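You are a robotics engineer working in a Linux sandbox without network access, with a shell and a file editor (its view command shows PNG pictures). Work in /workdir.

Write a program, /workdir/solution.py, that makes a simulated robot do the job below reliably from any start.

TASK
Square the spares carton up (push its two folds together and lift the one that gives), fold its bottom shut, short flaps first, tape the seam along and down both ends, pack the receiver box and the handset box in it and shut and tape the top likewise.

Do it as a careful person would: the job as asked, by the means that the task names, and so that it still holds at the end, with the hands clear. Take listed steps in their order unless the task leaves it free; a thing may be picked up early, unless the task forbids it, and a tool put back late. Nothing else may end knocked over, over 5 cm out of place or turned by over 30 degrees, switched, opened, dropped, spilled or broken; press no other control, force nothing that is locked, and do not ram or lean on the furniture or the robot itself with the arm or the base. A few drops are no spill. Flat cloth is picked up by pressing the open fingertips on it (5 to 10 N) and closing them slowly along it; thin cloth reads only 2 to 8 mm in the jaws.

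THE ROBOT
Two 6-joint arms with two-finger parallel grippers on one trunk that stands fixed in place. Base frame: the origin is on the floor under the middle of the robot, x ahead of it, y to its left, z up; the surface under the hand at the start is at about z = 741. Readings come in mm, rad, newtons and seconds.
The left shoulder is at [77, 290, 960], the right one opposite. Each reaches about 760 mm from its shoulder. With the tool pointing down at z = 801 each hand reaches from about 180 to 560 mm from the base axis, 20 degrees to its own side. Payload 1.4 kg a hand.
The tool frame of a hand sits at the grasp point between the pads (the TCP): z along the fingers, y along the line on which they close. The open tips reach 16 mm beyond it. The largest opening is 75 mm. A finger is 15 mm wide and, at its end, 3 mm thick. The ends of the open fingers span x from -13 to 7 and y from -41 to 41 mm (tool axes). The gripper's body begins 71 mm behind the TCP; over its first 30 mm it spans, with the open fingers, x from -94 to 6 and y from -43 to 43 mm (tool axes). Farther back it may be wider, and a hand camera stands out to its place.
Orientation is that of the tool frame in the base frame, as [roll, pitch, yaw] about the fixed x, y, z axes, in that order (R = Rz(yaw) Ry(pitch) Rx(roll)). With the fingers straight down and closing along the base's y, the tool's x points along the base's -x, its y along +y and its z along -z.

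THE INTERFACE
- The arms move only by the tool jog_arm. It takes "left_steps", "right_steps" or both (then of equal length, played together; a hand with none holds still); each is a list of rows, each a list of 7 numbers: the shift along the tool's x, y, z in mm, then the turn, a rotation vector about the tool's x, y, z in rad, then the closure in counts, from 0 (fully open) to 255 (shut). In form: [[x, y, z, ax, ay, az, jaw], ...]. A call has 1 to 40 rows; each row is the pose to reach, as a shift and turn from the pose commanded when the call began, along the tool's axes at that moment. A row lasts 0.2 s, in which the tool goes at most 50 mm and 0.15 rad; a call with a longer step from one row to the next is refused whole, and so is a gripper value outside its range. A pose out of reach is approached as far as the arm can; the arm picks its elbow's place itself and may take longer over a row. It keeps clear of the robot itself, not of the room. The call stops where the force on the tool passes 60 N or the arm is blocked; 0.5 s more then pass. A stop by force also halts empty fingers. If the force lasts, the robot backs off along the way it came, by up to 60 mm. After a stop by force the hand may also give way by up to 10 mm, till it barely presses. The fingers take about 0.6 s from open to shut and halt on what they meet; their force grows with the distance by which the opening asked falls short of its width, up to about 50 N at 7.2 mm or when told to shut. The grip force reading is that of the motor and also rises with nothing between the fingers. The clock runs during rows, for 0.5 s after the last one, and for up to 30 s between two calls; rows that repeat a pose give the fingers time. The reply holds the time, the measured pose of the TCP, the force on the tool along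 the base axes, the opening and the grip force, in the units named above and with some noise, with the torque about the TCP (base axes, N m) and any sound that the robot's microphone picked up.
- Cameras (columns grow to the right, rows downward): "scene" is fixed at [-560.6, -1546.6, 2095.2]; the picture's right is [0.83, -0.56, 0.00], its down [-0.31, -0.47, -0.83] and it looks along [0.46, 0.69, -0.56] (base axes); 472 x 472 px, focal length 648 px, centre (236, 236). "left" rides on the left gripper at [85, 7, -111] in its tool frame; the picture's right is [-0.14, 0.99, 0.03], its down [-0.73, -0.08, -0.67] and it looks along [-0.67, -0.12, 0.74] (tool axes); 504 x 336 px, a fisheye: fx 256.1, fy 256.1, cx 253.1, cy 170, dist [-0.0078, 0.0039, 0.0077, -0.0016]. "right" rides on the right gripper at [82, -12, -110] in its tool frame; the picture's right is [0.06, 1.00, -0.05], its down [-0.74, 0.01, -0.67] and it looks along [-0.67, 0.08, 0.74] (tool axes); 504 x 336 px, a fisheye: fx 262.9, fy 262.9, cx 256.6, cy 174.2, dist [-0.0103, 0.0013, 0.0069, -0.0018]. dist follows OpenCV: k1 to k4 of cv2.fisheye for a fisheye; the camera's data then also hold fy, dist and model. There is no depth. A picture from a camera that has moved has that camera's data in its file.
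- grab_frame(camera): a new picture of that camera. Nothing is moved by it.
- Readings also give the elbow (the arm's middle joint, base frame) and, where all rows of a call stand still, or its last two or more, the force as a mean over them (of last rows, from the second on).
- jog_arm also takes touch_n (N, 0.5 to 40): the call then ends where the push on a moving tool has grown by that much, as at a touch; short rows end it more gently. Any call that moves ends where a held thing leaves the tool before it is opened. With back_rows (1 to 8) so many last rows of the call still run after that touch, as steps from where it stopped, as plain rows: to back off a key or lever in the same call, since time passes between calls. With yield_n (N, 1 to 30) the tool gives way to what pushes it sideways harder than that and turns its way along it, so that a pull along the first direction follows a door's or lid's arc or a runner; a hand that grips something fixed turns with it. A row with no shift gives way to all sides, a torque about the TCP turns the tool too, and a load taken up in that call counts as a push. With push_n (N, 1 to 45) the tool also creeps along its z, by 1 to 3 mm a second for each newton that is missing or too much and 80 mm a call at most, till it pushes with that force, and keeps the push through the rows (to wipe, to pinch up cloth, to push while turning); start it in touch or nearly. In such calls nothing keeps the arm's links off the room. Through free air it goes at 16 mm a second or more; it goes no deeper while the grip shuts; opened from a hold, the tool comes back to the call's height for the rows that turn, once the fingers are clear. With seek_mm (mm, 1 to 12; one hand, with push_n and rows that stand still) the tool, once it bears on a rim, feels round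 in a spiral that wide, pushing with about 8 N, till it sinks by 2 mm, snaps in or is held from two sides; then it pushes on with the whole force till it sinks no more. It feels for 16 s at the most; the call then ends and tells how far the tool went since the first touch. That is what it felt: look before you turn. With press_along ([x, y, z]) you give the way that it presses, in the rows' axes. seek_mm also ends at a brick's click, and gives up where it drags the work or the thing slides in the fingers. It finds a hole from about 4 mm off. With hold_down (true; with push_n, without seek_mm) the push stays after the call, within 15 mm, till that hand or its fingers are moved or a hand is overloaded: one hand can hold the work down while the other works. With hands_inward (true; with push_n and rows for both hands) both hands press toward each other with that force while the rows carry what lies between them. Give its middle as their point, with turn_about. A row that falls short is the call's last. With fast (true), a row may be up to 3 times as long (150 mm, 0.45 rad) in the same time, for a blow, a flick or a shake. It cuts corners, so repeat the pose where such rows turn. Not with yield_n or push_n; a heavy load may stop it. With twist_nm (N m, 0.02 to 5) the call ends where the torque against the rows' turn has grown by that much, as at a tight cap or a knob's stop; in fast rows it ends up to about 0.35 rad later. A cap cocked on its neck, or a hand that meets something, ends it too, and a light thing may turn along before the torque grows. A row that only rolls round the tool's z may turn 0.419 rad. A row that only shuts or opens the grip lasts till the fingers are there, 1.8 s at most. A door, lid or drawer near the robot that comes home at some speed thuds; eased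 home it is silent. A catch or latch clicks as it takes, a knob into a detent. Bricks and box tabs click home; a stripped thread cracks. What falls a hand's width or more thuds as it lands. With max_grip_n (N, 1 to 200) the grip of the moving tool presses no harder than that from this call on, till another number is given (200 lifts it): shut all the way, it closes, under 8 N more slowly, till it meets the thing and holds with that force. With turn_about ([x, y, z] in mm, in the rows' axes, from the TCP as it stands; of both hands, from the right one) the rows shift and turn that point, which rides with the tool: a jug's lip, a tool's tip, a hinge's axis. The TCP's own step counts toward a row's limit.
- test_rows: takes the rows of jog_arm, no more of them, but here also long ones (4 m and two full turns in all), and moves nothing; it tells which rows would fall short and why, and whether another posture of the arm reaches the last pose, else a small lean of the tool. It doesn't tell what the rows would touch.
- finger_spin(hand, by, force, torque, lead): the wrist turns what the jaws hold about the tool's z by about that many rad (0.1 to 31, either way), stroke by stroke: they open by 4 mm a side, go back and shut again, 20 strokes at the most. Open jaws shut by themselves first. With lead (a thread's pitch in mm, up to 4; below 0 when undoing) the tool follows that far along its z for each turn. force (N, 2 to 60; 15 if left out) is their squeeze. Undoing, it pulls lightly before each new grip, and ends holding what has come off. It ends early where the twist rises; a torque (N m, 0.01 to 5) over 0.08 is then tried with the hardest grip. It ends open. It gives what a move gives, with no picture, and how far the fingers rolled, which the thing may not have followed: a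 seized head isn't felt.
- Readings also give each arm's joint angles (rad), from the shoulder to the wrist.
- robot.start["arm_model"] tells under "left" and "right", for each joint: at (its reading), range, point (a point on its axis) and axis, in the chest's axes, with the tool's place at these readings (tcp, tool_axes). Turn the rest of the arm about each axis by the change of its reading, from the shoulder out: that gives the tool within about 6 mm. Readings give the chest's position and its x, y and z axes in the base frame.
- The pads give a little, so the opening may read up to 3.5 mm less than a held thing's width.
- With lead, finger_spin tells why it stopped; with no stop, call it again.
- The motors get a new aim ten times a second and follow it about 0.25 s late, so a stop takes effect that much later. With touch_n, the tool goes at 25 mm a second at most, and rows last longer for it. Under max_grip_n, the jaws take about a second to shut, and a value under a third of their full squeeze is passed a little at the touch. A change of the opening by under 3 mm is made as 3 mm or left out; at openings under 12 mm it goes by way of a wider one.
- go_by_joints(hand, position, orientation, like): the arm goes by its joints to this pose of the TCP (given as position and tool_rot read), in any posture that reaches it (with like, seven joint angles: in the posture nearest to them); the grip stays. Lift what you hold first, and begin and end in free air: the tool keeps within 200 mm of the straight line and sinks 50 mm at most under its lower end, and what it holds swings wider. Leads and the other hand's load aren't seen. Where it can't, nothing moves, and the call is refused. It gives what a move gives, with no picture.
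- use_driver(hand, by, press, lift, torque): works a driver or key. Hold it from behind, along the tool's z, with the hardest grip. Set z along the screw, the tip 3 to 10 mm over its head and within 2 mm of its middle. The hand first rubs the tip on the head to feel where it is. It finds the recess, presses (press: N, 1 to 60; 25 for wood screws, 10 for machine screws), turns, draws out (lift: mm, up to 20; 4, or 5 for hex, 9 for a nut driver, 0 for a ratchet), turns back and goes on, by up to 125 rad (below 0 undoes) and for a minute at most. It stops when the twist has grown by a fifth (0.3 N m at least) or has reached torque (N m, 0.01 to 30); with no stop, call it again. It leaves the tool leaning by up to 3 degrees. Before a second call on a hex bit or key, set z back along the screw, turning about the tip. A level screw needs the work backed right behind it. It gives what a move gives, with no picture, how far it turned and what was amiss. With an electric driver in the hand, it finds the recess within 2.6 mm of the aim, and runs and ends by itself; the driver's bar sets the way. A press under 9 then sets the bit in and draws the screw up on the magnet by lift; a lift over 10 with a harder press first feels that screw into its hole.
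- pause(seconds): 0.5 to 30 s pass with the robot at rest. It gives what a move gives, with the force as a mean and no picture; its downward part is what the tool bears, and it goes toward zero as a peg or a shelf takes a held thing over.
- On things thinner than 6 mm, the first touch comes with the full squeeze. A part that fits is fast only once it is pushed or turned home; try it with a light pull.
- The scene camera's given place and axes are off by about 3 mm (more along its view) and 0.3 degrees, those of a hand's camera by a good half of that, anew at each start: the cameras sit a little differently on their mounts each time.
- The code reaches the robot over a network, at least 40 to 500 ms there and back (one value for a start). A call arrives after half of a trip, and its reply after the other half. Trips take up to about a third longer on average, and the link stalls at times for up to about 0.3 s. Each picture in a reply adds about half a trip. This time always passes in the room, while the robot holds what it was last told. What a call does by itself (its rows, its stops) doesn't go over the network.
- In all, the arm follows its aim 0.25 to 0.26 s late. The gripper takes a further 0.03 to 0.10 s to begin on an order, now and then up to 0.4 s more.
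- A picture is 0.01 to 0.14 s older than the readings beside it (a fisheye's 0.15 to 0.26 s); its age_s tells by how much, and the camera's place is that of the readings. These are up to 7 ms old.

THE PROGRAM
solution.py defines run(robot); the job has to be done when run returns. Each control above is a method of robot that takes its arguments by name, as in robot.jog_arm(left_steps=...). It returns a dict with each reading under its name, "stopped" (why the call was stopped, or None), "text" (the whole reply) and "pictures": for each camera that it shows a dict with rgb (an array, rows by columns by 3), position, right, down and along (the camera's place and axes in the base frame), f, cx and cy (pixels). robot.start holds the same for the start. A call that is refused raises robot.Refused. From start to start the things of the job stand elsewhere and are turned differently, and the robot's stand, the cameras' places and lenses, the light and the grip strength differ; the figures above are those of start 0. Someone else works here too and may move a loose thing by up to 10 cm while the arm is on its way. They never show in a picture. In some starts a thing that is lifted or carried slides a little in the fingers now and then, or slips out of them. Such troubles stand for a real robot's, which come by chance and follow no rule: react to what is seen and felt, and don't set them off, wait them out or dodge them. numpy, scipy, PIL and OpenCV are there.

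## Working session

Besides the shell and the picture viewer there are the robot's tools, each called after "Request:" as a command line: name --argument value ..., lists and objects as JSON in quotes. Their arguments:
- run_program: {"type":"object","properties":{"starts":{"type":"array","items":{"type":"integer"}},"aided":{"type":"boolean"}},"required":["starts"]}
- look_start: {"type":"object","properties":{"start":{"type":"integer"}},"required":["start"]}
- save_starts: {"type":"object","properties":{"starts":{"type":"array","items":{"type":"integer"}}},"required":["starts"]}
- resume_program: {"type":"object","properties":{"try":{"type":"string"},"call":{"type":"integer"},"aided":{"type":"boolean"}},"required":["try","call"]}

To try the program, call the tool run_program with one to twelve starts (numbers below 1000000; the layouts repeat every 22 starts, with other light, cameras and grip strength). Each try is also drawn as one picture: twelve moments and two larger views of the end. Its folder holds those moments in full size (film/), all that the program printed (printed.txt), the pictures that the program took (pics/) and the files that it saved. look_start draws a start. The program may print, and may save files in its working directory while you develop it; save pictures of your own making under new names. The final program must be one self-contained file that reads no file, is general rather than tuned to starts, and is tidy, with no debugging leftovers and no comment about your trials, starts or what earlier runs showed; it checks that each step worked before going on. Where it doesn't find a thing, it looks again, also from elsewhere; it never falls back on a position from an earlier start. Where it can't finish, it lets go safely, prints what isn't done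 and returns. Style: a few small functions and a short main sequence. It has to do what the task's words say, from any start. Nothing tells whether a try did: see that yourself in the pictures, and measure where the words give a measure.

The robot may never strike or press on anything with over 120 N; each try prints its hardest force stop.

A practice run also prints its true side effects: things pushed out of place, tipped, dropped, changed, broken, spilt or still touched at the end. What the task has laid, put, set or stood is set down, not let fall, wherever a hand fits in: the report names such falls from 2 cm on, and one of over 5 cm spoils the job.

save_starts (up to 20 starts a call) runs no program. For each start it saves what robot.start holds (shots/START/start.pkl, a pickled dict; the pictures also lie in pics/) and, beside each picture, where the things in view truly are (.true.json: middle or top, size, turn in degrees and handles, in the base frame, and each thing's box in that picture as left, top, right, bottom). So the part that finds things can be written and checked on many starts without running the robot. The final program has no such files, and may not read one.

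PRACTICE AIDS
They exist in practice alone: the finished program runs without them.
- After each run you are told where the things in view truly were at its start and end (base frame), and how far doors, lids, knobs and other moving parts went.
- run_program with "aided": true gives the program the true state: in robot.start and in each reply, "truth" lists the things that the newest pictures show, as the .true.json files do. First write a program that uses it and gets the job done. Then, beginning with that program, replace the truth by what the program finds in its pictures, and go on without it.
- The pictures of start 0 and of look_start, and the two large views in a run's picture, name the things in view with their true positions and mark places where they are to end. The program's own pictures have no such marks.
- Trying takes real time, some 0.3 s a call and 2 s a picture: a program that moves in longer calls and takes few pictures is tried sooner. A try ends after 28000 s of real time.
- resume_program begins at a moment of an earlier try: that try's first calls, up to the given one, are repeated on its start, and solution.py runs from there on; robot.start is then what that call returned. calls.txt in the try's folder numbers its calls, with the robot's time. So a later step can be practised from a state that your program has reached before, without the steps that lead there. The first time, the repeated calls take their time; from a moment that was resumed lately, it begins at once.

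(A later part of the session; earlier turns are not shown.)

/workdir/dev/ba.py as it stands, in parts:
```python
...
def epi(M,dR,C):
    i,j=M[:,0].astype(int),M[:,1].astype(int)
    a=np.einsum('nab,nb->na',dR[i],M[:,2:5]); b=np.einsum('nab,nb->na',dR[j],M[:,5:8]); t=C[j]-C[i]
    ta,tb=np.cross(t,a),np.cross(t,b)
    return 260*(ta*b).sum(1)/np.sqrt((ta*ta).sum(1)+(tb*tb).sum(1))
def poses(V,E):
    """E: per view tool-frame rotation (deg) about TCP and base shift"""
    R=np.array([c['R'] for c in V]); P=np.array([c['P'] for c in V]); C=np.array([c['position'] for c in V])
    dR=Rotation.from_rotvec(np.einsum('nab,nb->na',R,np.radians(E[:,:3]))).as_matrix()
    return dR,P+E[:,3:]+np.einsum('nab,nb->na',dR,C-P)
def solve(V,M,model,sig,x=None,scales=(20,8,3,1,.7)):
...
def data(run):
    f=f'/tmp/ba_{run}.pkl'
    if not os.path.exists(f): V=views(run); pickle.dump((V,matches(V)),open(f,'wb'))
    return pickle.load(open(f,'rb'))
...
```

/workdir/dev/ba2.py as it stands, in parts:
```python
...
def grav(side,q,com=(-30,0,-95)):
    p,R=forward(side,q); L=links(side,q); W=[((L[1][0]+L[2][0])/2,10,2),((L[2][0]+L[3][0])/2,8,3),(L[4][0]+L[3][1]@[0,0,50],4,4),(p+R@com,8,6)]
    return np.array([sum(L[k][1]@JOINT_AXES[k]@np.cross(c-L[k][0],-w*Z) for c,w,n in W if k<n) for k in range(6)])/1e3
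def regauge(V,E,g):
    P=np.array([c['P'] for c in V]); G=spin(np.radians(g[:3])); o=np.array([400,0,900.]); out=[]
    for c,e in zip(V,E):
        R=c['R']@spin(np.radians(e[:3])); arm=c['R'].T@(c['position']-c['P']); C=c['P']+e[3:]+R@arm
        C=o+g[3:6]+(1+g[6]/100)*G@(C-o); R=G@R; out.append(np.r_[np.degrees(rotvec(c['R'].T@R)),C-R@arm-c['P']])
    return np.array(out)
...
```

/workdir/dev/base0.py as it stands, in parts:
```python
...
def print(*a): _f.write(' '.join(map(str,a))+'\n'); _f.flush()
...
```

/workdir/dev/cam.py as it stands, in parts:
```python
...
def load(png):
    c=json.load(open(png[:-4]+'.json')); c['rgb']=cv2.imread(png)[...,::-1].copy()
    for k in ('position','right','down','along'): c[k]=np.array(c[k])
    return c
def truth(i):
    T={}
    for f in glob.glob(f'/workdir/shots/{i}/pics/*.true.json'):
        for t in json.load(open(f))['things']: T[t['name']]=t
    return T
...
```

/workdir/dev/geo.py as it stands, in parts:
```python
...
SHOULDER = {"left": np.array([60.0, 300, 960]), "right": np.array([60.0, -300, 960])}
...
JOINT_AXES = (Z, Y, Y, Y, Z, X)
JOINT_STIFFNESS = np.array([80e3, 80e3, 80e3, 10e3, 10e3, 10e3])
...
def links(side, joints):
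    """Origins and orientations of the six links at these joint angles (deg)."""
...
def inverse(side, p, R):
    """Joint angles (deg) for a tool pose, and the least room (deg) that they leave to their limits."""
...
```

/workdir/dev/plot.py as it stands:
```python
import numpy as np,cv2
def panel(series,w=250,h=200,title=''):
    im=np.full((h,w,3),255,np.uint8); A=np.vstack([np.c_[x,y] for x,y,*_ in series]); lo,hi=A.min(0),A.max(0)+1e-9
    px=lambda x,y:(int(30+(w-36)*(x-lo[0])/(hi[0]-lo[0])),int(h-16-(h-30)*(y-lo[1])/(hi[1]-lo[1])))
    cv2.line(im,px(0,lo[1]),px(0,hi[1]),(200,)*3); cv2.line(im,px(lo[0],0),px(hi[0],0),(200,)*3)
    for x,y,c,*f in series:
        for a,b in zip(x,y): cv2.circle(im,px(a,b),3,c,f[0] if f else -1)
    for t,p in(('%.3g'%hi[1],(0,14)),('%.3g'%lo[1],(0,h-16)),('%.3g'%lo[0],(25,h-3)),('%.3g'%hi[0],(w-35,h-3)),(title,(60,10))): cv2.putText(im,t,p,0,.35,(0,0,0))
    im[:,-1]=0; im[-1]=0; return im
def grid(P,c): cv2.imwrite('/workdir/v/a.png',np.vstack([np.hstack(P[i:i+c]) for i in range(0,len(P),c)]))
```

View /workdir/v/a.png

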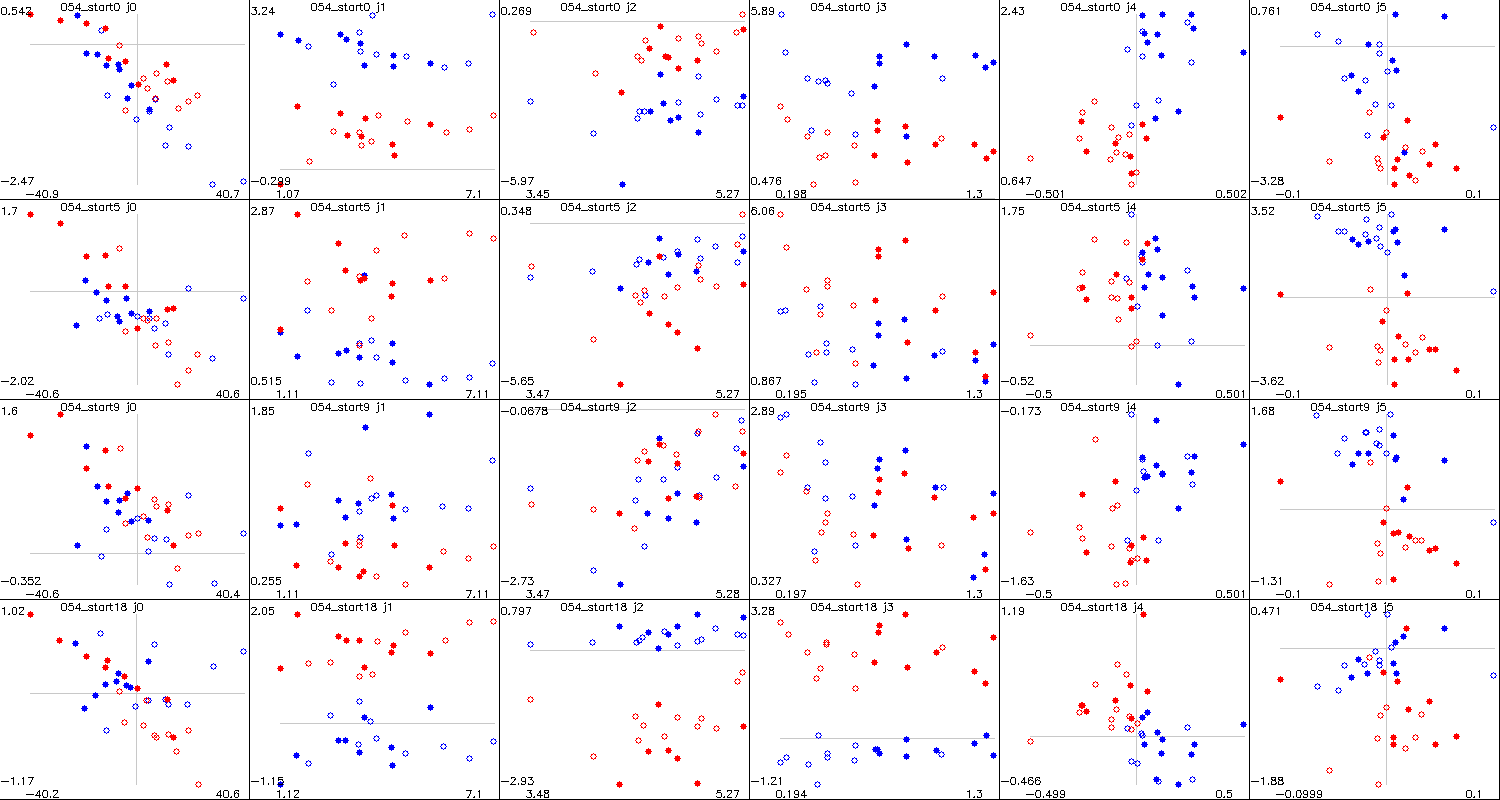

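```bash
cd /workdir/dev && cat > ba3.py <<'E'
from ba2 import *
for run in sys.argv[1:]:
    V,M=data(run); E=pickle.load(open(f'/tmp/free_{run}.pkl','rb'))
    g=least_squares(lambda g:regauge(V,E,g)[:,3:].ravel(),np.zeros(7)).x; E=regauge(V,E,g)
    rows=[]; prev={}
    for c,e in zip(V,E):
        q=inverse(c['side'],c['P'],c['R'])[0]; L=links(c['side'],q); A=np.transpose([R@a for (p,R),a in zip(L,JOINT_AXES)]); B=np.transpose([np.cross(a,c['P']-p) for a,(p,R) in zip(A.T,L)])*np.pi/180
        t=grav(c['side'],q); sg=np.sign(q-prev.get(c['side'],q)); prev[c['side']]=q
        rows.append(dict(s=c['side']=='right',w=c['R']@e[:3],d=e[3:],A=A,B=B,At=(A*t)[:,1:5],Bt=(B*t)[:,1:5],As=A*sg,Bs=B*sg,Ag=(A*np.tanh(t/.05))[:,4:],R=c['R'],R2=c['R'][:,:2],I=np.eye(3),Aq=A*np.radians(q),Bq=B*np.radians(q),X=np.cross(np.eye(3),c['P']-[400,0,900]).T*np.pi/180,S=(c['position']-np.array([400,0,900]))[:,None]/100))
    def fit(y,per,shared):
        J=np.vstack([np.hstack([r[k]*(r['s']==s) for s in(0,1) for k in per]+[r[k] for k in shared]) for r in rows]); Y=np.hstack([r[y] for r in rows])
        x=np.linalg.solve(J.T@J+1e-3*np.eye(J.shape[1]),J.T@Y); print(run[4:],y,per,shared,'rms %.2f'%(np.sqrt(((J@x-Y)**2).sum()/(len(Y)-len(x)))),x if len(x)<26 else '')
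    fit('w',['R'],['I']);fit('w',['A'],['I']);fit('w',['A','R2'],['I']);fit('w',['A'],['I','At']);fit('w',['A','As'],['I']);fit('w',['A','Aq'],['I'])
    fit('d',['I'],['X','S']);fit('d',['R'],['I','X','S']);fit('d',['B'],['I','X','S']);fit('d',['B','R'],['I','X','S'])
E
python3 ba3.py 054_start0 054_start5 054_start18
```

```text
start0 w ['R'] ['I'] rms 0.71 [ 0.25  1.04 -0.55  0.39 -0.28 -3.07  1.2   2.16 -0.13]
start0 w ['A'] ['I'] rms 0.17 [-0.31  1.48  1.48  1.48  1.74 -0.09  0.17  0.79  0.79  0.79  0.56 -2.22  0.29 -1.05 -0.13]
start0 w ['A', 'R2'] ['I'] rms 0.17 [-0.3   1.47  1.47  1.47  1.61 -0.06 -0.1   0.2   0.18  0.8   0.8   0.8   0.56 -2.18 -0.02 -0.06  0.23 -1.07 -0.12]
start0 w ['A'] ['I', 'At'] rms 0.16 [-0.4   1.15  1.15  1.15  1.76 -0.2   0.27  0.46  0.46  0.46  0.54 -2.12  0.29 -1.17 -0.13  0.01  0.21  0.1   0.2 ]
start0 w ['A', 'As'] ['I'] rms 0.12 
start0 w ['A', 'Aq'] ['I'] rms 0.14 
start0 d ['I'] ['X', 'S'] rms 2.86 [-0.39  7.2  -0.77 -3.32 -5.59  4.33  0.51  0.07  0.3  -1.62]
start0 d ['R'] ['I', 'X', 'S'] rms 2.72 [ 3.18  0.44 -3.77  4.73 -2.37 -7.76  1.34  2.03 -0.99  0.25 -0.05  0.09 -1.44]
start0 d ['B'] ['I', 'X', 'S'] rms 1.47 [-0.21 -1.11 -0.62  4.27  1.47  0.95  0.5  -1.63  0.28  2.25  0.47 -3.65  9.54 -3.   -3.89  0.11  0.55 -0.49  0.07]
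start0 d ['B', 'R'] ['I', 'X', 'S'] rms 1.20 [-0.29 -0.92 -0.24  3.65  1.8   0.24 -0.64  0.31 -3.24  0.53 -1.41  0.13  2.12  0.37 -1.28  2.46 -1.67 -3.96 10.03 -1.92 -4.23  0.25  0.43 -0.38 -0.5 ]
start5 w ['R'] ['I'] rms 0.72 [-0.22 -0.1   3.4  -0.51 -0.01 -1.12  0.18  2.18  0.37]
start5 w ['A'] ['I'] rms 0.19 [-0.41  1.16  1.16  1.16  0.84  2.63  0.41  1.54  1.54  1.54  0.38 -1.1  -0.08 -1.82  0.01]
start5 w ['A', 'R2'] ['I'] rms 0.17 [-0.46  1.16  1.16  1.16  1.    2.66  0.03 -0.17  0.5   1.57  1.57  1.57  0.17 -1.05  0.05 -0.36 -0.12 -1.72  0.04]
start5 w ['A'] ['I', 'At'] rms 0.18 [-0.48  0.81  0.81  0.81  0.83  2.55  0.49  1.19  1.19  1.19  0.39 -1.01 -0.08 -1.96  0.01  0.04  0.21  0.04  0.34]
start5 w ['A', 'As'] ['I'] rms 0.16 
start5 w ['A', 'Aq'] ['I'] rms 0.17 
start5 d ['I'] ['X', 'S'] rms 3.60 [-1.8   6.04  3.25 -1.95 -6.67  0.28 -0.3   0.08  0.02 -1.62]
start5 d ['R'] ['I', 'X', 'S'] rms 3.31 [ 4.39 -0.23 -3.58  7.6  -0.91 -6.24  2.74  1.89  1.03  0.07 -0.38  0.17 -1.56]
start5 d ['B'] ['I', 'X', 'S'] rms 1.33 [-1.12 -0.76  0.1   2.57  0.29 -1.26 -0.32 -1.69  0.87  4.51  0.29 -2.76 15.73  4.05  0.45 -0.15 -0.16  0.79  0.74]
start5 d ['B', 'R'] ['I', 'X', 'S'] rms 1.06 [-1.23 -0.94 -0.06  2.44  0.33 -0.33  0.61 -0.43  0.06 -0.53 -1.74  0.59  4.48  0.22 -1.03  2.85 -1.34 -4.22 14.92  6.73 -1.67  0.08  0.03  1.06  0.08]
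start18 w ['R'] ['I'] rms 0.48 [-0.58 -0.47  0.6  -0.79  0.25 -0.04 -0.35  0.71  0.38]
start18 w ['A'] ['I'] rms 0.13 [-0.1   0.03  0.03  0.03  0.51 -0.14  0.07  0.81  0.81  0.81  0.64 -0.6  -0.55 -0.53 -0.02]
start18 w ['A', 'R2'] ['I'] rms 0.13 [-0.12  0.04  0.04  0.04  0.6  -0.16  0.01 -0.15  0.09  0.81  0.81  0.81  0.56 -0.61 -0.02 -0.08 -0.54 -0.49 -0.03]
start18 w ['A'] ['I', 'At'] rms 0.12 [-0.15 -0.28 -0.28 -0.28  0.48 -0.2   0.13  0.49  0.49  0.49  0.66 -0.54 -0.55 -0.68 -0.02  0.05  0.19 -0.02  0.42]
start18 w ['A', 'As'] ['I'] rms 0.09 
start18 w ['A', 'Aq'] ['I'] rms 0.11 
start18 d ['I'] ['X', 'S'] rms 1.72 [-2.25  2.25  5.81  0.14 -4.87 -3.84 -0.96  0.04 -0.24 -0.91]
start18 d ['R'] ['I', 'X', 'S'] rms 1.73 [-1.95  1.52 -3.51  2.57 -1.73 -1.1  -0.85  0.43 -1.28 -0.4   0.21  0.08 -0.52]
start18 d ['B'] ['I', 'X', 'S'] rms 0.93 [-0.85  0.38 -0.94  0.7   0.42  1.52 -1.    0.52 -0.18  2.46  0.49 -4.65  1.87  3.93  1.72 -0.62 -0.44  0.76 -0.35]
start18 d ['B', 'R'] ['I', 'X', 'S'] rms 0.76 [-0.97  0.65 -0.36  0.2   0.68  0.37 -2.26  0.49 -1.11 -0.92  0.81 -0.11  2.43  0.46 -1.58  0.61 -2.06 -1.59  3.12  4.85  3.31 -0.5  -0.71  0.86 -0.24]
```

```bash
cd /workdir/dev && cat > ba4.py <<'E'
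from ba2 import *
for run in sys.argv[1:]:
    V,M=data(run); E=pickle.load(open(f'/tmp/free_{run}.pkl','rb')); r=epi(M,*poses(V,E)); M=M[abs(r)<1][::3]
    rows=[]; prev={}
    for c in V:
        q=inverse(c['side'],c['P'],c['R'])[0]; L=links(c['side'],q); A=np.transpose([R@a for (p,R),a in zip(L,JOINT_AXES)]); B=np.transpose([np.cross(a,c['P']-p) for a,(p,R) in zip(A.T,L)])*np.pi/180
        t=grav(c['side'],q); sg=np.sign(q-prev.get(c['side'],q)); prev[c['side']]=q; J=np.r_[c['R'].T@A,B]; O=np.zeros((3,3))
        rows.append(dict(s=c['side']=='right',J=J,B=np.r_[0*A,B],Jt=(J*t)[:,1:5],Js=J*sg,Jg=(J*np.tanh(t/.05))[:,4:],I=np.r_[O,np.eye(3)],T=np.r_[O,c['R']],W=np.r_[np.eye(3),O][:,:2],BW=np.r_[c['R'].T,np.cross(np.eye(3),c['P']-SHOULDER[c['side']]).T*np.pi/180][:,:2],Lin=np.r_[np.zeros((3,9)),np.kron(np.eye(3),(c['P']-[400,0,900])/100)]))
    def fit(per,shared=()):
        J=np.array([np.hstack([r[k]*(r['s']==s) for s in(0,1) for k in per]+[r[k] for k in shared]) for r in rows])
        S=dict(J=3,B=3,Jt=.5,Js=.3,Jg=.3,I=20,T=2,W=.2,BW=.5,Lin=3)
        sig=np.hstack([[S[k]]*rows[0][k].shape[1] for k in list(per)*2+list(shared)]).astype(float)
        x,r=solve(V,M,lambda x:J@x,sig,scales=(10,2,.7)); print(run[4:],per,shared,'med %.3f'%np.median(abs(r))); n=sum(rows[0][k].shape[1] for k in per); print('   ',x[:n],'\n   ',x[n:2*n],x[2*n:])
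    print('free',np.median(abs(epi(M,*poses(V,E)))))
    fit(['J','I']); fit(['J','I','T','W']);fit(['J','I','T','W','B']); fit(['J','I','T','W','Js'],['Jt'])
E
time python3 ba4.py 054_start0 054_start5 054_start18
```

```text
free 0.17122553812671554
start0 ['J', 'I'] () med 0.485
    [  2.49   0.29  -1.14   5.3    1.54  -0.17 -12.22   2.52  -4.15] 
    [ 3.24  0.38  0.58  1.49  0.53 -2.28 12.34 -2.23  4.1 ] []
start0 ['J', 'I', 'T', 'W'] () med 0.322
    [ 0.28  0.51 -0.12  4.23  1.79 -0.25  0.69 -0.7  -2.64  0.36  0.58 -5.7  -0.03 -0.01] 
    [ 0.4   0.81  0.37  1.52  0.41 -2.16 -0.62  1.15  2.36  1.9   0.45 -5.56  0.1   0.07] []
start0 ['J', 'I', 'T', 'W', 'B'] () med 0.302
    [-0.29  0.99  0.16  3.35  1.88 -0.27  4.56 -2.47 -2.23 -0.95  0.56 -4.59  0.04  0.1  -0.38 -0.09 -0.92  2.27  0.12  0.96] 
    [-0.34  0.79  0.26  1.53  0.46 -2.14 -4.47  2.73  2.07  0.19 -0.12 -4.69 -0.01  0.18  0.22  0.25 -0.28  0.99 -0.38 -0.21] []
start0 ['J', 'I', 'T', 'W', 'Js'] ['Jt'] med 0.195
    [-2.07  0.22 -0.3   4.08  1.81 -0.31 12.7  -2.45 -2.43 -0.62  0.98 -2.28  0.02 -0.01 -0.16 -0.02 -0.02 -0.   -0.06 -0.04] 
    [ -1.71   0.32   0.55   1.08   0.51  -2.1  -12.66   2.46   2.56   0.83  -1.21  -1.51  -0.07   0.04  -0.17  -0.02  -0.01  -0.01  -0.03  -0.03] [0.04 0.07 0.28 0.56]
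free 0.16869905859914758
start5 ['J', 'I'] () med 0.464
    [  0.78   1.01   1.38   1.46   0.82   2.55 -11.46   7.24   9.42] 
    [ 1.07 -0.18 -0.14  4.79  0.55 -1.21 11.51 -7.1  -9.41] []
start5 ['J', 'I', 'T', 'W'] () med 0.311
    [-1.77  1.01  0.82  2.02  0.96  2.57  3.49  3.78  4.29  0.93 -2.81 -3.33  0.02 -0.08] 
    [-1.29  0.52  0.58  3.81  0.34 -1.1  -3.57 -3.5  -4.3   2.17 -0.15 -6.27  0.21 -0.13] []
start5 ['J', 'I', 'T', 'W', 'B'] () med 0.292
    [-1.85  1.09  0.7   1.96  0.88  2.53  3.71  3.12  4.02 -0.56 -1.09 -2.12  0.04  0.02 -0.2   0.11 -0.28  0.99  0.56 -1.88] 
    [-1.48  1.03  0.62  3.18  0.3  -1.1  -3.66 -3.01 -4.02  0.71 -0.34 -5.33  0.13 -0.05  0.38 -0.2  -0.61  1.95 -0.25 -0.59] []
start5 ['J', 'I', 'T', 'W', 'Js'] ['Jt'] med 0.189
    [-0.29  0.36  0.42  2.34  0.79  2.5  -3.93  2.38  3.33 -1.3  -2.5   0.49  0.03 -0.07 -0.15 -0.01 -0.02 -0.02 -0.04 -0.04] 
    [ 0.41  0.04  0.21  3.93  0.3  -1.03  3.95 -2.34 -3.27  1.28 -1.27 -2.77  0.11 -0.19 -0.16 -0.04 -0.01 -0.01 -0.03 -0.04] [0.04 0.07 0.21 0.51]
free 0.1823220105841819
start18 ['J', 'I'] () med 0.425
    [  2.86   0.85  -1.24   0.57   0.49  -0.24 -20.97   2.41   0.74] 
    [ 2.79  0.53 -0.51  2.51  0.62 -0.78 21.13 -1.89 -0.97] []
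start18 ['J', 'I', 'T', 'W'] () med 0.316
    [  1.45   0.85   0.5   -1.11   0.65  -0.14 -12.07   0.53   2.46  -1.02   1.44  -3.06   0.1   -0.14] 
    [ 1.1   0.93 -0.23  1.99  0.52 -0.7  12.05  0.05 -2.66  1.45 -1.14 -3.44  0.14 -0.07] []
start18 ['J', 'I', 'T', 'W', 'B'] () med 0.304
    [-0.54  0.43 -0.1  -0.17  0.6  -0.15 -1.88 -0.16  2.69 -2.36  0.54 -1.54  0.07 -0.06 -0.27  0.66  0.13  0.06  0.52  0.94] 
    [-0.92  0.82 -0.08  1.81  0.57 -0.66  1.98  0.45 -2.76 -0.32 -0.69 -2.41  0.07  0.03  0.22  0.33 -0.58  1.32 -0.36 -1.19] []
start18 ['J', 'I', 'T', 'W', 'Js'] ['Jt'] med 0.205
    [-0.1   0.1   0.1  -0.69  0.47 -0.22 -4.21  0.2   1.27 -3.07  0.78  1.14  0.01 -0.13 -0.16 -0.03 -0.03 -0.   -0.06 -0.03] 
    [-0.05  0.32 -0.29  1.94  0.6  -0.62  4.45 -0.21 -1.24  0.36 -2.21 -0.2   0.03 -0.1  -0.17 -0.04 -0.02 -0.   -0.03 -0.03] [0.05 0.07 0.2  0.52]
real	0m5.123s
user	0m9.264s
sys	0m0.582s
```

```bash
cd /workdir
cd dev; cp motion.py motion_old.py; python3 - <<'E'
from cam import *
S={}
for d in glob.glob('/workdir/shots/*'):
    for k,t in truth(int(d.split('/')[-1])).items():
        if 'size' in t and 'box' not in k: S.setdefault(k,set()).add(tuple(t['size']))
for k in S: print(k,S[k])
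E
cat > ba5.py <<'E'
from ba2 import *
def give(side, joints, point, force):
    torques = [R @ axis @ np.cross(point - p, force) for (p, R), axis in zip(links(side, joints), JOINT_AXES)]
    return np.degrees(torques / JOINT_STIFFNESS)
for run in sys.argv[1:]:
    V,M=data(run); E=pickle.load(open(f'/tmp/free_{run}.pkl','rb')); r=epi(M,*poses(V,E)); M=M[abs(r)<1][::3]
    rows=[]; prev={}
    for c in V:
        q=inverse(c['side'],c['P'],c['R'])[0]; L=links(c['side'],q); A=np.transpose([R@a for (p,R),a in zip(L,JOINT_AXES)]); B=np.transpose([np.cross(a,c['P']-p) for a,(p,R) in zip(A.T,L)])*np.pi/180
        t=give(c['side'],q,c['P']+c['R']@[-30,0,-100],-Z); sg=np.sign(q-prev.get(c['side'],q)); prev[c['side']]=q; J=np.r_[c['R'].T@A,B]; O=np.zeros((3,3))
        rows.append(dict(s=c['side']=='right',J=J,Jt=(J*t)[:,1:],J1=J@t[:,None],Js=J*sg,Jg=(J*np.tanh(t/.05))[:,4:],I=np.r_[O,np.eye(3)],T=np.r_[O,c['R']],W=np.r_[np.eye(3),O][:,:2]))
    def fit(per,shared=()):
        J=np.array([np.hstack([r[k]*(r['s']==s) for s in(0,1) for k in per]+[r[k] for k in shared]) for r in rows])
        S=dict(J=3,B=3,Jt=2,J1=2,Js=.3,Jg=.3,I=20,T=2,W=.2)
        sig=np.hstack([[S[k]]*rows[0][k].shape[1] for k in list(per)*2+list(shared)]).astype(float)
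        x,r=solve(V,M,lambda x:J@x,sig,scales=(10,2,.7)); print(run[4:],per,shared,'med %.3f'%np.median(abs(r))); n=sum(rows[0][k].shape[1] for k in per); print('   ',x[:n],x[n:2*n],'\n   ',x[2*n:])
    fit(['J','T','W'],['J1','Js']); fit(['J','T','W','I'],['J1','Js']); fit(['J','T','W','I'],['Jt','Jg','Js'])
E
python3 ba5.py 054_start0 054_start5 054_start9
```

```text
spares carton {(200.0, 101.0, 4.0)}
spares carton inside {(188.0, 128.0)}
blue tape gun {(307.0, 125.0, 58.0)}
carton leaflet {(420.0, 193.0, 265.0)}
start0 ['J', 'T', 'W'] ['J1', 'Js'] med 0.208
    [ 0.16  0.77 -0.28  3.94  1.79 -0.35 -0.43  0.77 -2.8   0.   -0.04] [ 0.82  0.71 -0.06  1.56  0.47 -2.11  1.78 -1.35 -1.76 -0.08 -0.04] 
    [ 0.43 -0.18 -0.02 -0.01 -0.01 -0.04 -0.02]
start0 ['J', 'T', 'W', 'I'] ['J1', 'Js'] med 0.203
    [-2.24  0.66 -0.55  4.2   1.87 -0.32 -0.02  0.87 -2.62  0.03 -0.07 13.11 -1.06 -2.48] [ -1.71   0.77   0.35   1.15   0.49  -2.1    1.48  -1.31  -1.97  -0.07  -0.01 -13.14   1.19   2.55] 
    [ 0.47 -0.17 -0.02 -0.01 -0.01 -0.04 -0.02]
start0 ['J', 'T', 'W', 'I'] ['Jt', 'Jg', 'Js'] med 0.196
    [-1.89  0.02 -0.08  4.35  1.8  -0.31 -0.64  0.91 -2.57  0.01  0.   11.51 -1.92 -2.4 ] [ -1.46   0.09   0.72   1.45   0.54  -2.08   1.18  -1.25  -1.79  -0.05   0.03 -11.58   2.03   2.53] 
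    [ 1.58 -0.21  0.45  0.44  0.25  0.08  0.03 -0.16 -0.02 -0.01 -0.   -0.03 -0.03]
start5 ['J', 'T', 'W'] ['J1', 'Js'] med 0.206
    [-1.02  0.88 -0.24  2.73  0.83  2.49 -0.18 -2.37  0.53  0.05 -0.15] [-0.7   0.57  0.63  3.42  0.29 -1.05  1.04 -1.07 -3.39  0.1  -0.2 ] 
    [ 0.42 -0.17 -0.02 -0.01 -0.02 -0.04 -0.02]
start5 ['J', 'T', 'W', 'I'] ['J1', 'Js'] med 0.202
    [-0.66  0.99  0.21  2.27  0.87  2.48 -0.38 -2.32  0.12  0.04 -0.16 -2.69  2.75  3.23] [ 0.02  0.47  0.24  3.82  0.28 -1.06  1.4  -1.08 -3.16  0.09 -0.23  2.71 -2.61 -3.25] 
    [ 0.4  -0.17 -0.02 -0.01 -0.02 -0.04 -0.02]
start5 ['J', 'T', 'W', 'I'] ['Jt', 'Jg', 'Js'] med 0.189
    [-0.56  0.3   0.5   2.62  0.8   2.47 -0.64 -2.4   0.32  0.02 -0.09 -3.17  2.76  3.46] [ 0.15 -0.22  0.51  4.17  0.33 -1.04  1.38 -1.16 -2.98  0.11 -0.19  3.16 -2.72 -3.36] 
    [ 1.65 -0.06  0.36  0.35 -0.74  0.09  0.06 -0.15 -0.02 -0.   -0.01 -0.02 -0.03]
start9 ['J', 'T', 'W'] ['J1', 'Js'] med 0.228
    [ 0.11  0.66  0.09  1.57 -0.37  0.84 -1.7  -1.22 -0.7   0.09 -0.03] [ 0.44  0.54 -0.04  1.56 -1.02 -0.57 -0.89  2.11  0.4   0.02 -0.01] 
    [ 0.38 -0.17 -0.02 -0.02 -0.02 -0.03 -0.03]
start9 ['J', 'T', 'W', 'I'] ['J1', 'Js'] med 0.222
    [ 0.92  0.49 -0.25  1.93 -0.42  0.85 -1.44 -1.3  -0.52  0.09 -0.04 -4.19  1.02 -4.11] [ 1.4   0.65  0.58  0.94 -1.08 -0.58 -0.91  1.95  0.33  0.01 -0.02  4.27 -0.86  4.18] 
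    [ 0.39 -0.17 -0.02 -0.02 -0.02 -0.03 -0.03]
start9 ['J', 'T', 'W', 'I'] ['Jt', 'Jg', 'Js'] med 0.212
    [ 1.2  -0.1  -0.05  2.29 -0.44  0.84 -1.68 -1.41 -1.16  0.05  0.   -5.93  0.72 -3.74] [ 1.75  0.01  0.66  1.47 -1.07 -0.55 -0.88  2.14 -0.24  0.04 -0.01  6.04 -0.8   4.22] 
    [ 1.52 -0.48  0.38 -0.28  0.24  0.13  0.02 -0.15 -0.02 -0.01 -0.01 -0.01 -0.03]
```

```bash
cd /workdir && ls dev && cat dev/geo.py && cat dev/motion.py
```

```text
PARTS
ba.py
ba2.py
ba3.py
ba4.py
ba5.py
base0.py
build.py
cam.py
camerr.py
coll.py
dev.py
dry.py
genposes.py
geo.py
go.sh
gun0.py
gunk.py
kin.py
last.sh
layouts.py
log.txt
m.py
m_long.py
m_square.py
m_tumble.py
motion.py
motion_old.py
plot.py
sheet.py
t1.py
tapek.py
x1.py
zoom.py
import numpy as np
from scipy.spatial.transform import Rotation

X, Y, Z = np.eye(3)


def unit(v):
    return np.asarray(v, float) / np.linalg.norm(v)


def heading(deg):
    return np.array([np.cos(np.radians(deg)), np.sin(np.radians(deg)), 0.0])


def bearing(v):
    return np.degrees(np.arctan2(v[1], v[0]))


def wrap(deg, period=360):
    return (deg + period / 2) % period - period / 2


def spin(vector):
    """Rotation matrix of a rotation vector (rad)."""
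    angle = np.linalg.norm(vector)
    x, y, z = np.asarray(vector) / max(angle, 1e-12)
    k = np.array([[0, -z, y], [z, 0, -x], [-y, x, 0]])
    return np.eye(3) + np.sin(angle) * k + (1 - np.cos(angle)) * k @ k


def turn(axis, deg):
    return spin(np.radians(deg) * np.asarray(axis))


def rotvec(matrix):
    return Rotation.from_matrix(matrix).as_rotvec()


def tool_axes(fingers, closing):
    """Tool orientation with z along `fingers` and y as near to `closing` as can be."""
    z = unit(fingers)
    x = unit(np.cross(closing, z))
    return np.c_[x, np.cross(z, x), z]


def pointing(yaw, pitch=0, roll=0):
    """Fingers raised by `pitch` from straight down toward `yaw`, then rolled about themselves."""
    return turn(Z, yaw) @ turn(Y, -pitch) @ np.diag([-1.0, 1, -1]) @ turn(Z, roll)


SHOULDER = {"left": np.array([60.0, 300, 960]), "right": np.array([60.0, -300, 960])}
UPPER_ARM, FOREARM, WRIST_LINK = np.array([0, 0, 264.0]), np.array([245.0, 0, 60]), 74.0
WRIST_IN_TOOL = np.array([-44.0, 0, -166.3])
TOOL_ON_FLANGE = np.array([[0, 0, 1.0], [0, 1, 0], [-1, 0, 0]])
JOINT_LIMITS = np.array([[-140, 140], [-88, 118], [-70, 85], [-88, 88], [-88, 88], [-118, 118]])
JOINT_AXES = (Z, Y, Y, Y, Z, X)
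JOINT_STIFFNESS = np.array([80e3, 80e3, 80e3, 10e3, 10e3, 10e3])
JOINT_LAG = np.array([0.22, 0.55, 0.5, 0.45, 0.4, 0.3])


def links(side, joints):
    """Origins and orientations of the six links at these joint angles (deg)."""
    offsets = (0 * X, 20 * X, UPPER_ARM, FOREARM, WRIST_LINK * X, 0 * X)
    p, R, out = SHOULDER[side], np.eye(3), []
    for offset, axis, angle in zip(offsets, JOINT_AXES, joints):
        p, R = p + R @ offset, R @ turn(axis, angle)
        out.append((p, R))
    return out


def forward(side, joints):
    p, R = links(side, joints)[-1]
    R = R @ TOOL_ON_FLANGE
    return p - R @ WRIST_IN_TOOL, R


def inverse(side, p, R):
    """Joint angles (deg) for a tool pose, and the least room (deg) that they leave to their limits."""
    wrist = p + R @ WRIST_IN_TOOL - SHOULDER[side]
    swing = bearing(wrist)
    M = turn(Z, -swing) @ R @ TOOL_ON_FLANGE.T
    pitch = np.arctan2(-M[2, 0], M[0, 0])
    yaw, roll = np.arcsin(np.clip(M[1, 0], -1, 1)), np.arctan2(-M[1, 2], M[1, 1])
    out = np.hypot(*wrist[:2]) - 20 - WRIST_LINK * np.cos(pitch)
    up = wrist[2] + WRIST_LINK * np.sin(pitch)
    a, b, c = UPPER_ARM[2], np.linalg.norm(FOREARM), np.hypot(out, up)
    bend = np.arccos(np.clip((c * c - a * a - b * b) / (2 * a * b), -1, 1))
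    lift = np.arctan2(out, up) - np.arctan2(b * np.sin(bend), a + b * np.cos(bend))
    elbow = bend - np.arctan2(FOREARM[0], FOREARM[2])
    joints = np.r_[swing, np.degrees([lift, elbow, pitch - lift - elbow, yaw, roll])]
    room = min((joints - JOINT_LIMITS[:, 0]).min(), (JOINT_LIMITS[:, 1] - joints).min())
    return joints, room - max(0, c - a - b)


class Trouble(Exception):
    """A step did not work."""


class Aim:
    """Where a hand is to be, how wide its jaws are, and with what force it pushes at a point of the tool."""

    def __init__(self, p, R, width, push=(0, 0, 0), at=(0, 0, 16)):
        self.p, self.R, self.width = np.array(p, float), R, width
        self.push, self.at = np.array(push, float), np.array(at, float)

    def but(self, **changes):
        return Aim(**{**vars(self), **changes})

    def shifted(self, by, **changes):
        return self.but(p=self.p + by, **changes)

    def toward(self, other, share):
        R = self.R @ spin(share * rotvec(self.R.T @ other.R))
        return Aim(self.p + share * (other.p - self.p), R, self.width + share * (other.width - self.width),
                   self.push + share * (other.push - self.push), other.at)

    @property
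    def tip(self):
        return self.p + self.R @ self.at


def tip_at(point, R, width, push=(0, 0, 0), at=(0, 0, 16)):
    return Aim(point - R @ at, R, width, push, at)


def give(side, joints, point, force):
    """How far (deg) the soft joints must be led ahead for the arm to exert this force at this point."""
    torques = [R @ axis @ np.cross(point - p, force) for (p, R), axis in zip(links(side, joints), JOINT_AXES)]
    return np.degrees(torques / JOINT_STIFFNESS)


class Hand:
    def __init__(self, rig, side):
        self.rig, self.side = rig, side
        self.skew, self.offset = np.eye(3), np.zeros(3)
        self.weight, self.weight_at = 0.0, np.zeros(3)
        self.trim = np.zeros(6)
        self.commanded = self.reading()
        self.aim = Aim(*self.commanded, self.width())

    def reading(self):
        state = self.rig.state
        R = Rotation.from_euler("xyz", state[self.side + "_tool_rot"]).as_matrix()
        return np.array(state[self.side + "_position"]), R

    def width(self):
        return self.rig.state[self.side + "_grip_width"]

    def now(self):
        p, R = self.reading()
        return self.aim.but(p=p + self.offset, R=R @ self.skew)

    def joints(self, aim):
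        return inverse(self.side, aim.p - self.offset, aim.R @ self.skew.T)

    def eased(self, aim, room=6):
        """The aim, leant about its tip by as little as gives the joints this much room."""
        for _ in range(40):
            if self.joints(aim)[1] >= room:
                break
            leans = [turn(unit(np.subtract(axis, 1)), 2) @ aim.R for axis in np.ndindex(3, 3, 3) if axis != (1, 1, 1)]
            aim = max((aim.but(p=aim.tip - R @ aim.at, R=R) for R in leans), key=lambda a: self.joints(a)[1])
        return aim

    def felt(self):
        """The force that the hand exerts, from how far its joints lag behind their aim."""
        joints = self.joints(self.aim)[0]
        per_newton = np.transpose([give(self.side, joints, self.aim.tip, axis) for axis in (X, Y, Z)])
        return self.aim.push + np.linalg.lstsq(per_newton, joints - self.joints(self.now())[0], rcond=None)[0]

    def command(self, aim):
        joints, room = self.joints(aim)
        if room < 0:
            raise Trouble(f"the {self.side} hand cannot reach {aim.p.round()} {joints.round()}")
        load = (give(self.side, joints, aim.tip, aim.push)
                + give(self.side, joints, aim.p + aim.R @ self.weight_at, self.weight * Z))
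        joints = joints + load + self.trim * (JOINT_LAG + 0.05 * abs(load))
        return forward(self.side, np.clip(joints, JOINT_LIMITS[:, 0] + 1, JOINT_LIMITS[:, 1] - 1))


class Rig:
    def __init__(self, robot):
        self.robot, self.state = robot, robot.start
        self.left, self.right = Hand(self, "left"), Hand(self, "right")

    def play(self, tracks):
        """Send one row for each aim of the tracks, which are of equal length."""
        for first in range(0, len(next(iter(tracks.values()))), 40):
            rows = {}
            for hand, aims in tracks.items():
                p0, R0 = hand.commanded
                steps = rows[hand.side + "_steps"] = []
                for aim in aims[first:first + 40]:
                    hand.trim = np.clip(hand.trim + (hand.joints(aim)[0] - hand.joints(hand.aim)[0]) / 0.2, -1, 1)
                    p, R = hand.commanded = hand.command(aim)
                    hand.aim = aim
                    steps.append([*(R0.T @ (p - p0)).tolist(), *rotvec(R0.T @ R).tolist(),
                                  int(np.clip(round(255 * (1 - aim.width / 75)), 0, 255))])
            self.state = self.robot.jog_arm(**rows)
            if self.state["stopped"] or "short" in self.state["text"]:
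                raise Trouble("stopped")

    def move(self, paths, speed=100, rest=0):
        """Lead each hand through its aims (lists of equal length) in straight lines, at `speed` mm/s."""
        paths = {hand: [hand.aim] + (way if isinstance(way, list) else [way]) for hand, way in paths.items()}
        tracks = {hand: [] for hand in paths}
        for leg in range(1, len(next(iter(paths.values())))):
            count = 1
            for hand, way in paths.items():
                (p0, R0), (p1, R1) = hand.command(way[leg - 1]), hand.command(way[leg])
                length = max(np.linalg.norm(p1 - p0), 250 * np.linalg.norm(rotvec(R0.T @ R1)))
                count = max(count, int(np.ceil(length / min(0.2 * speed, 32))))
            for hand, way in paths.items():
                tracks[hand] += [way[leg - 1].toward(way[leg], (i + 1) / count) for i in range(count)]
        self.play({hand: track + track[-1:] * rest for hand, track in tracks.items()})

    def swing(self, aims, speed=160):
        """Go to these aims through free air by turning each joint evenly."""
        paths = {}
        for hand, aim in aims.items():
            start, end = hand.joints(hand.aim)[0], hand.joints(aim)[0]
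            paths[hand] = []
            for share in np.linspace(0, 1, 7)[1:-1]:
                p, R = forward(hand.side, start + share * (end - start))
                paths[hand].append(hand.aim.toward(aim, share).but(p=p + hand.offset, R=R @ hand.skew))
            paths[hand].append(aim)
        self.move(paths, speed)
```

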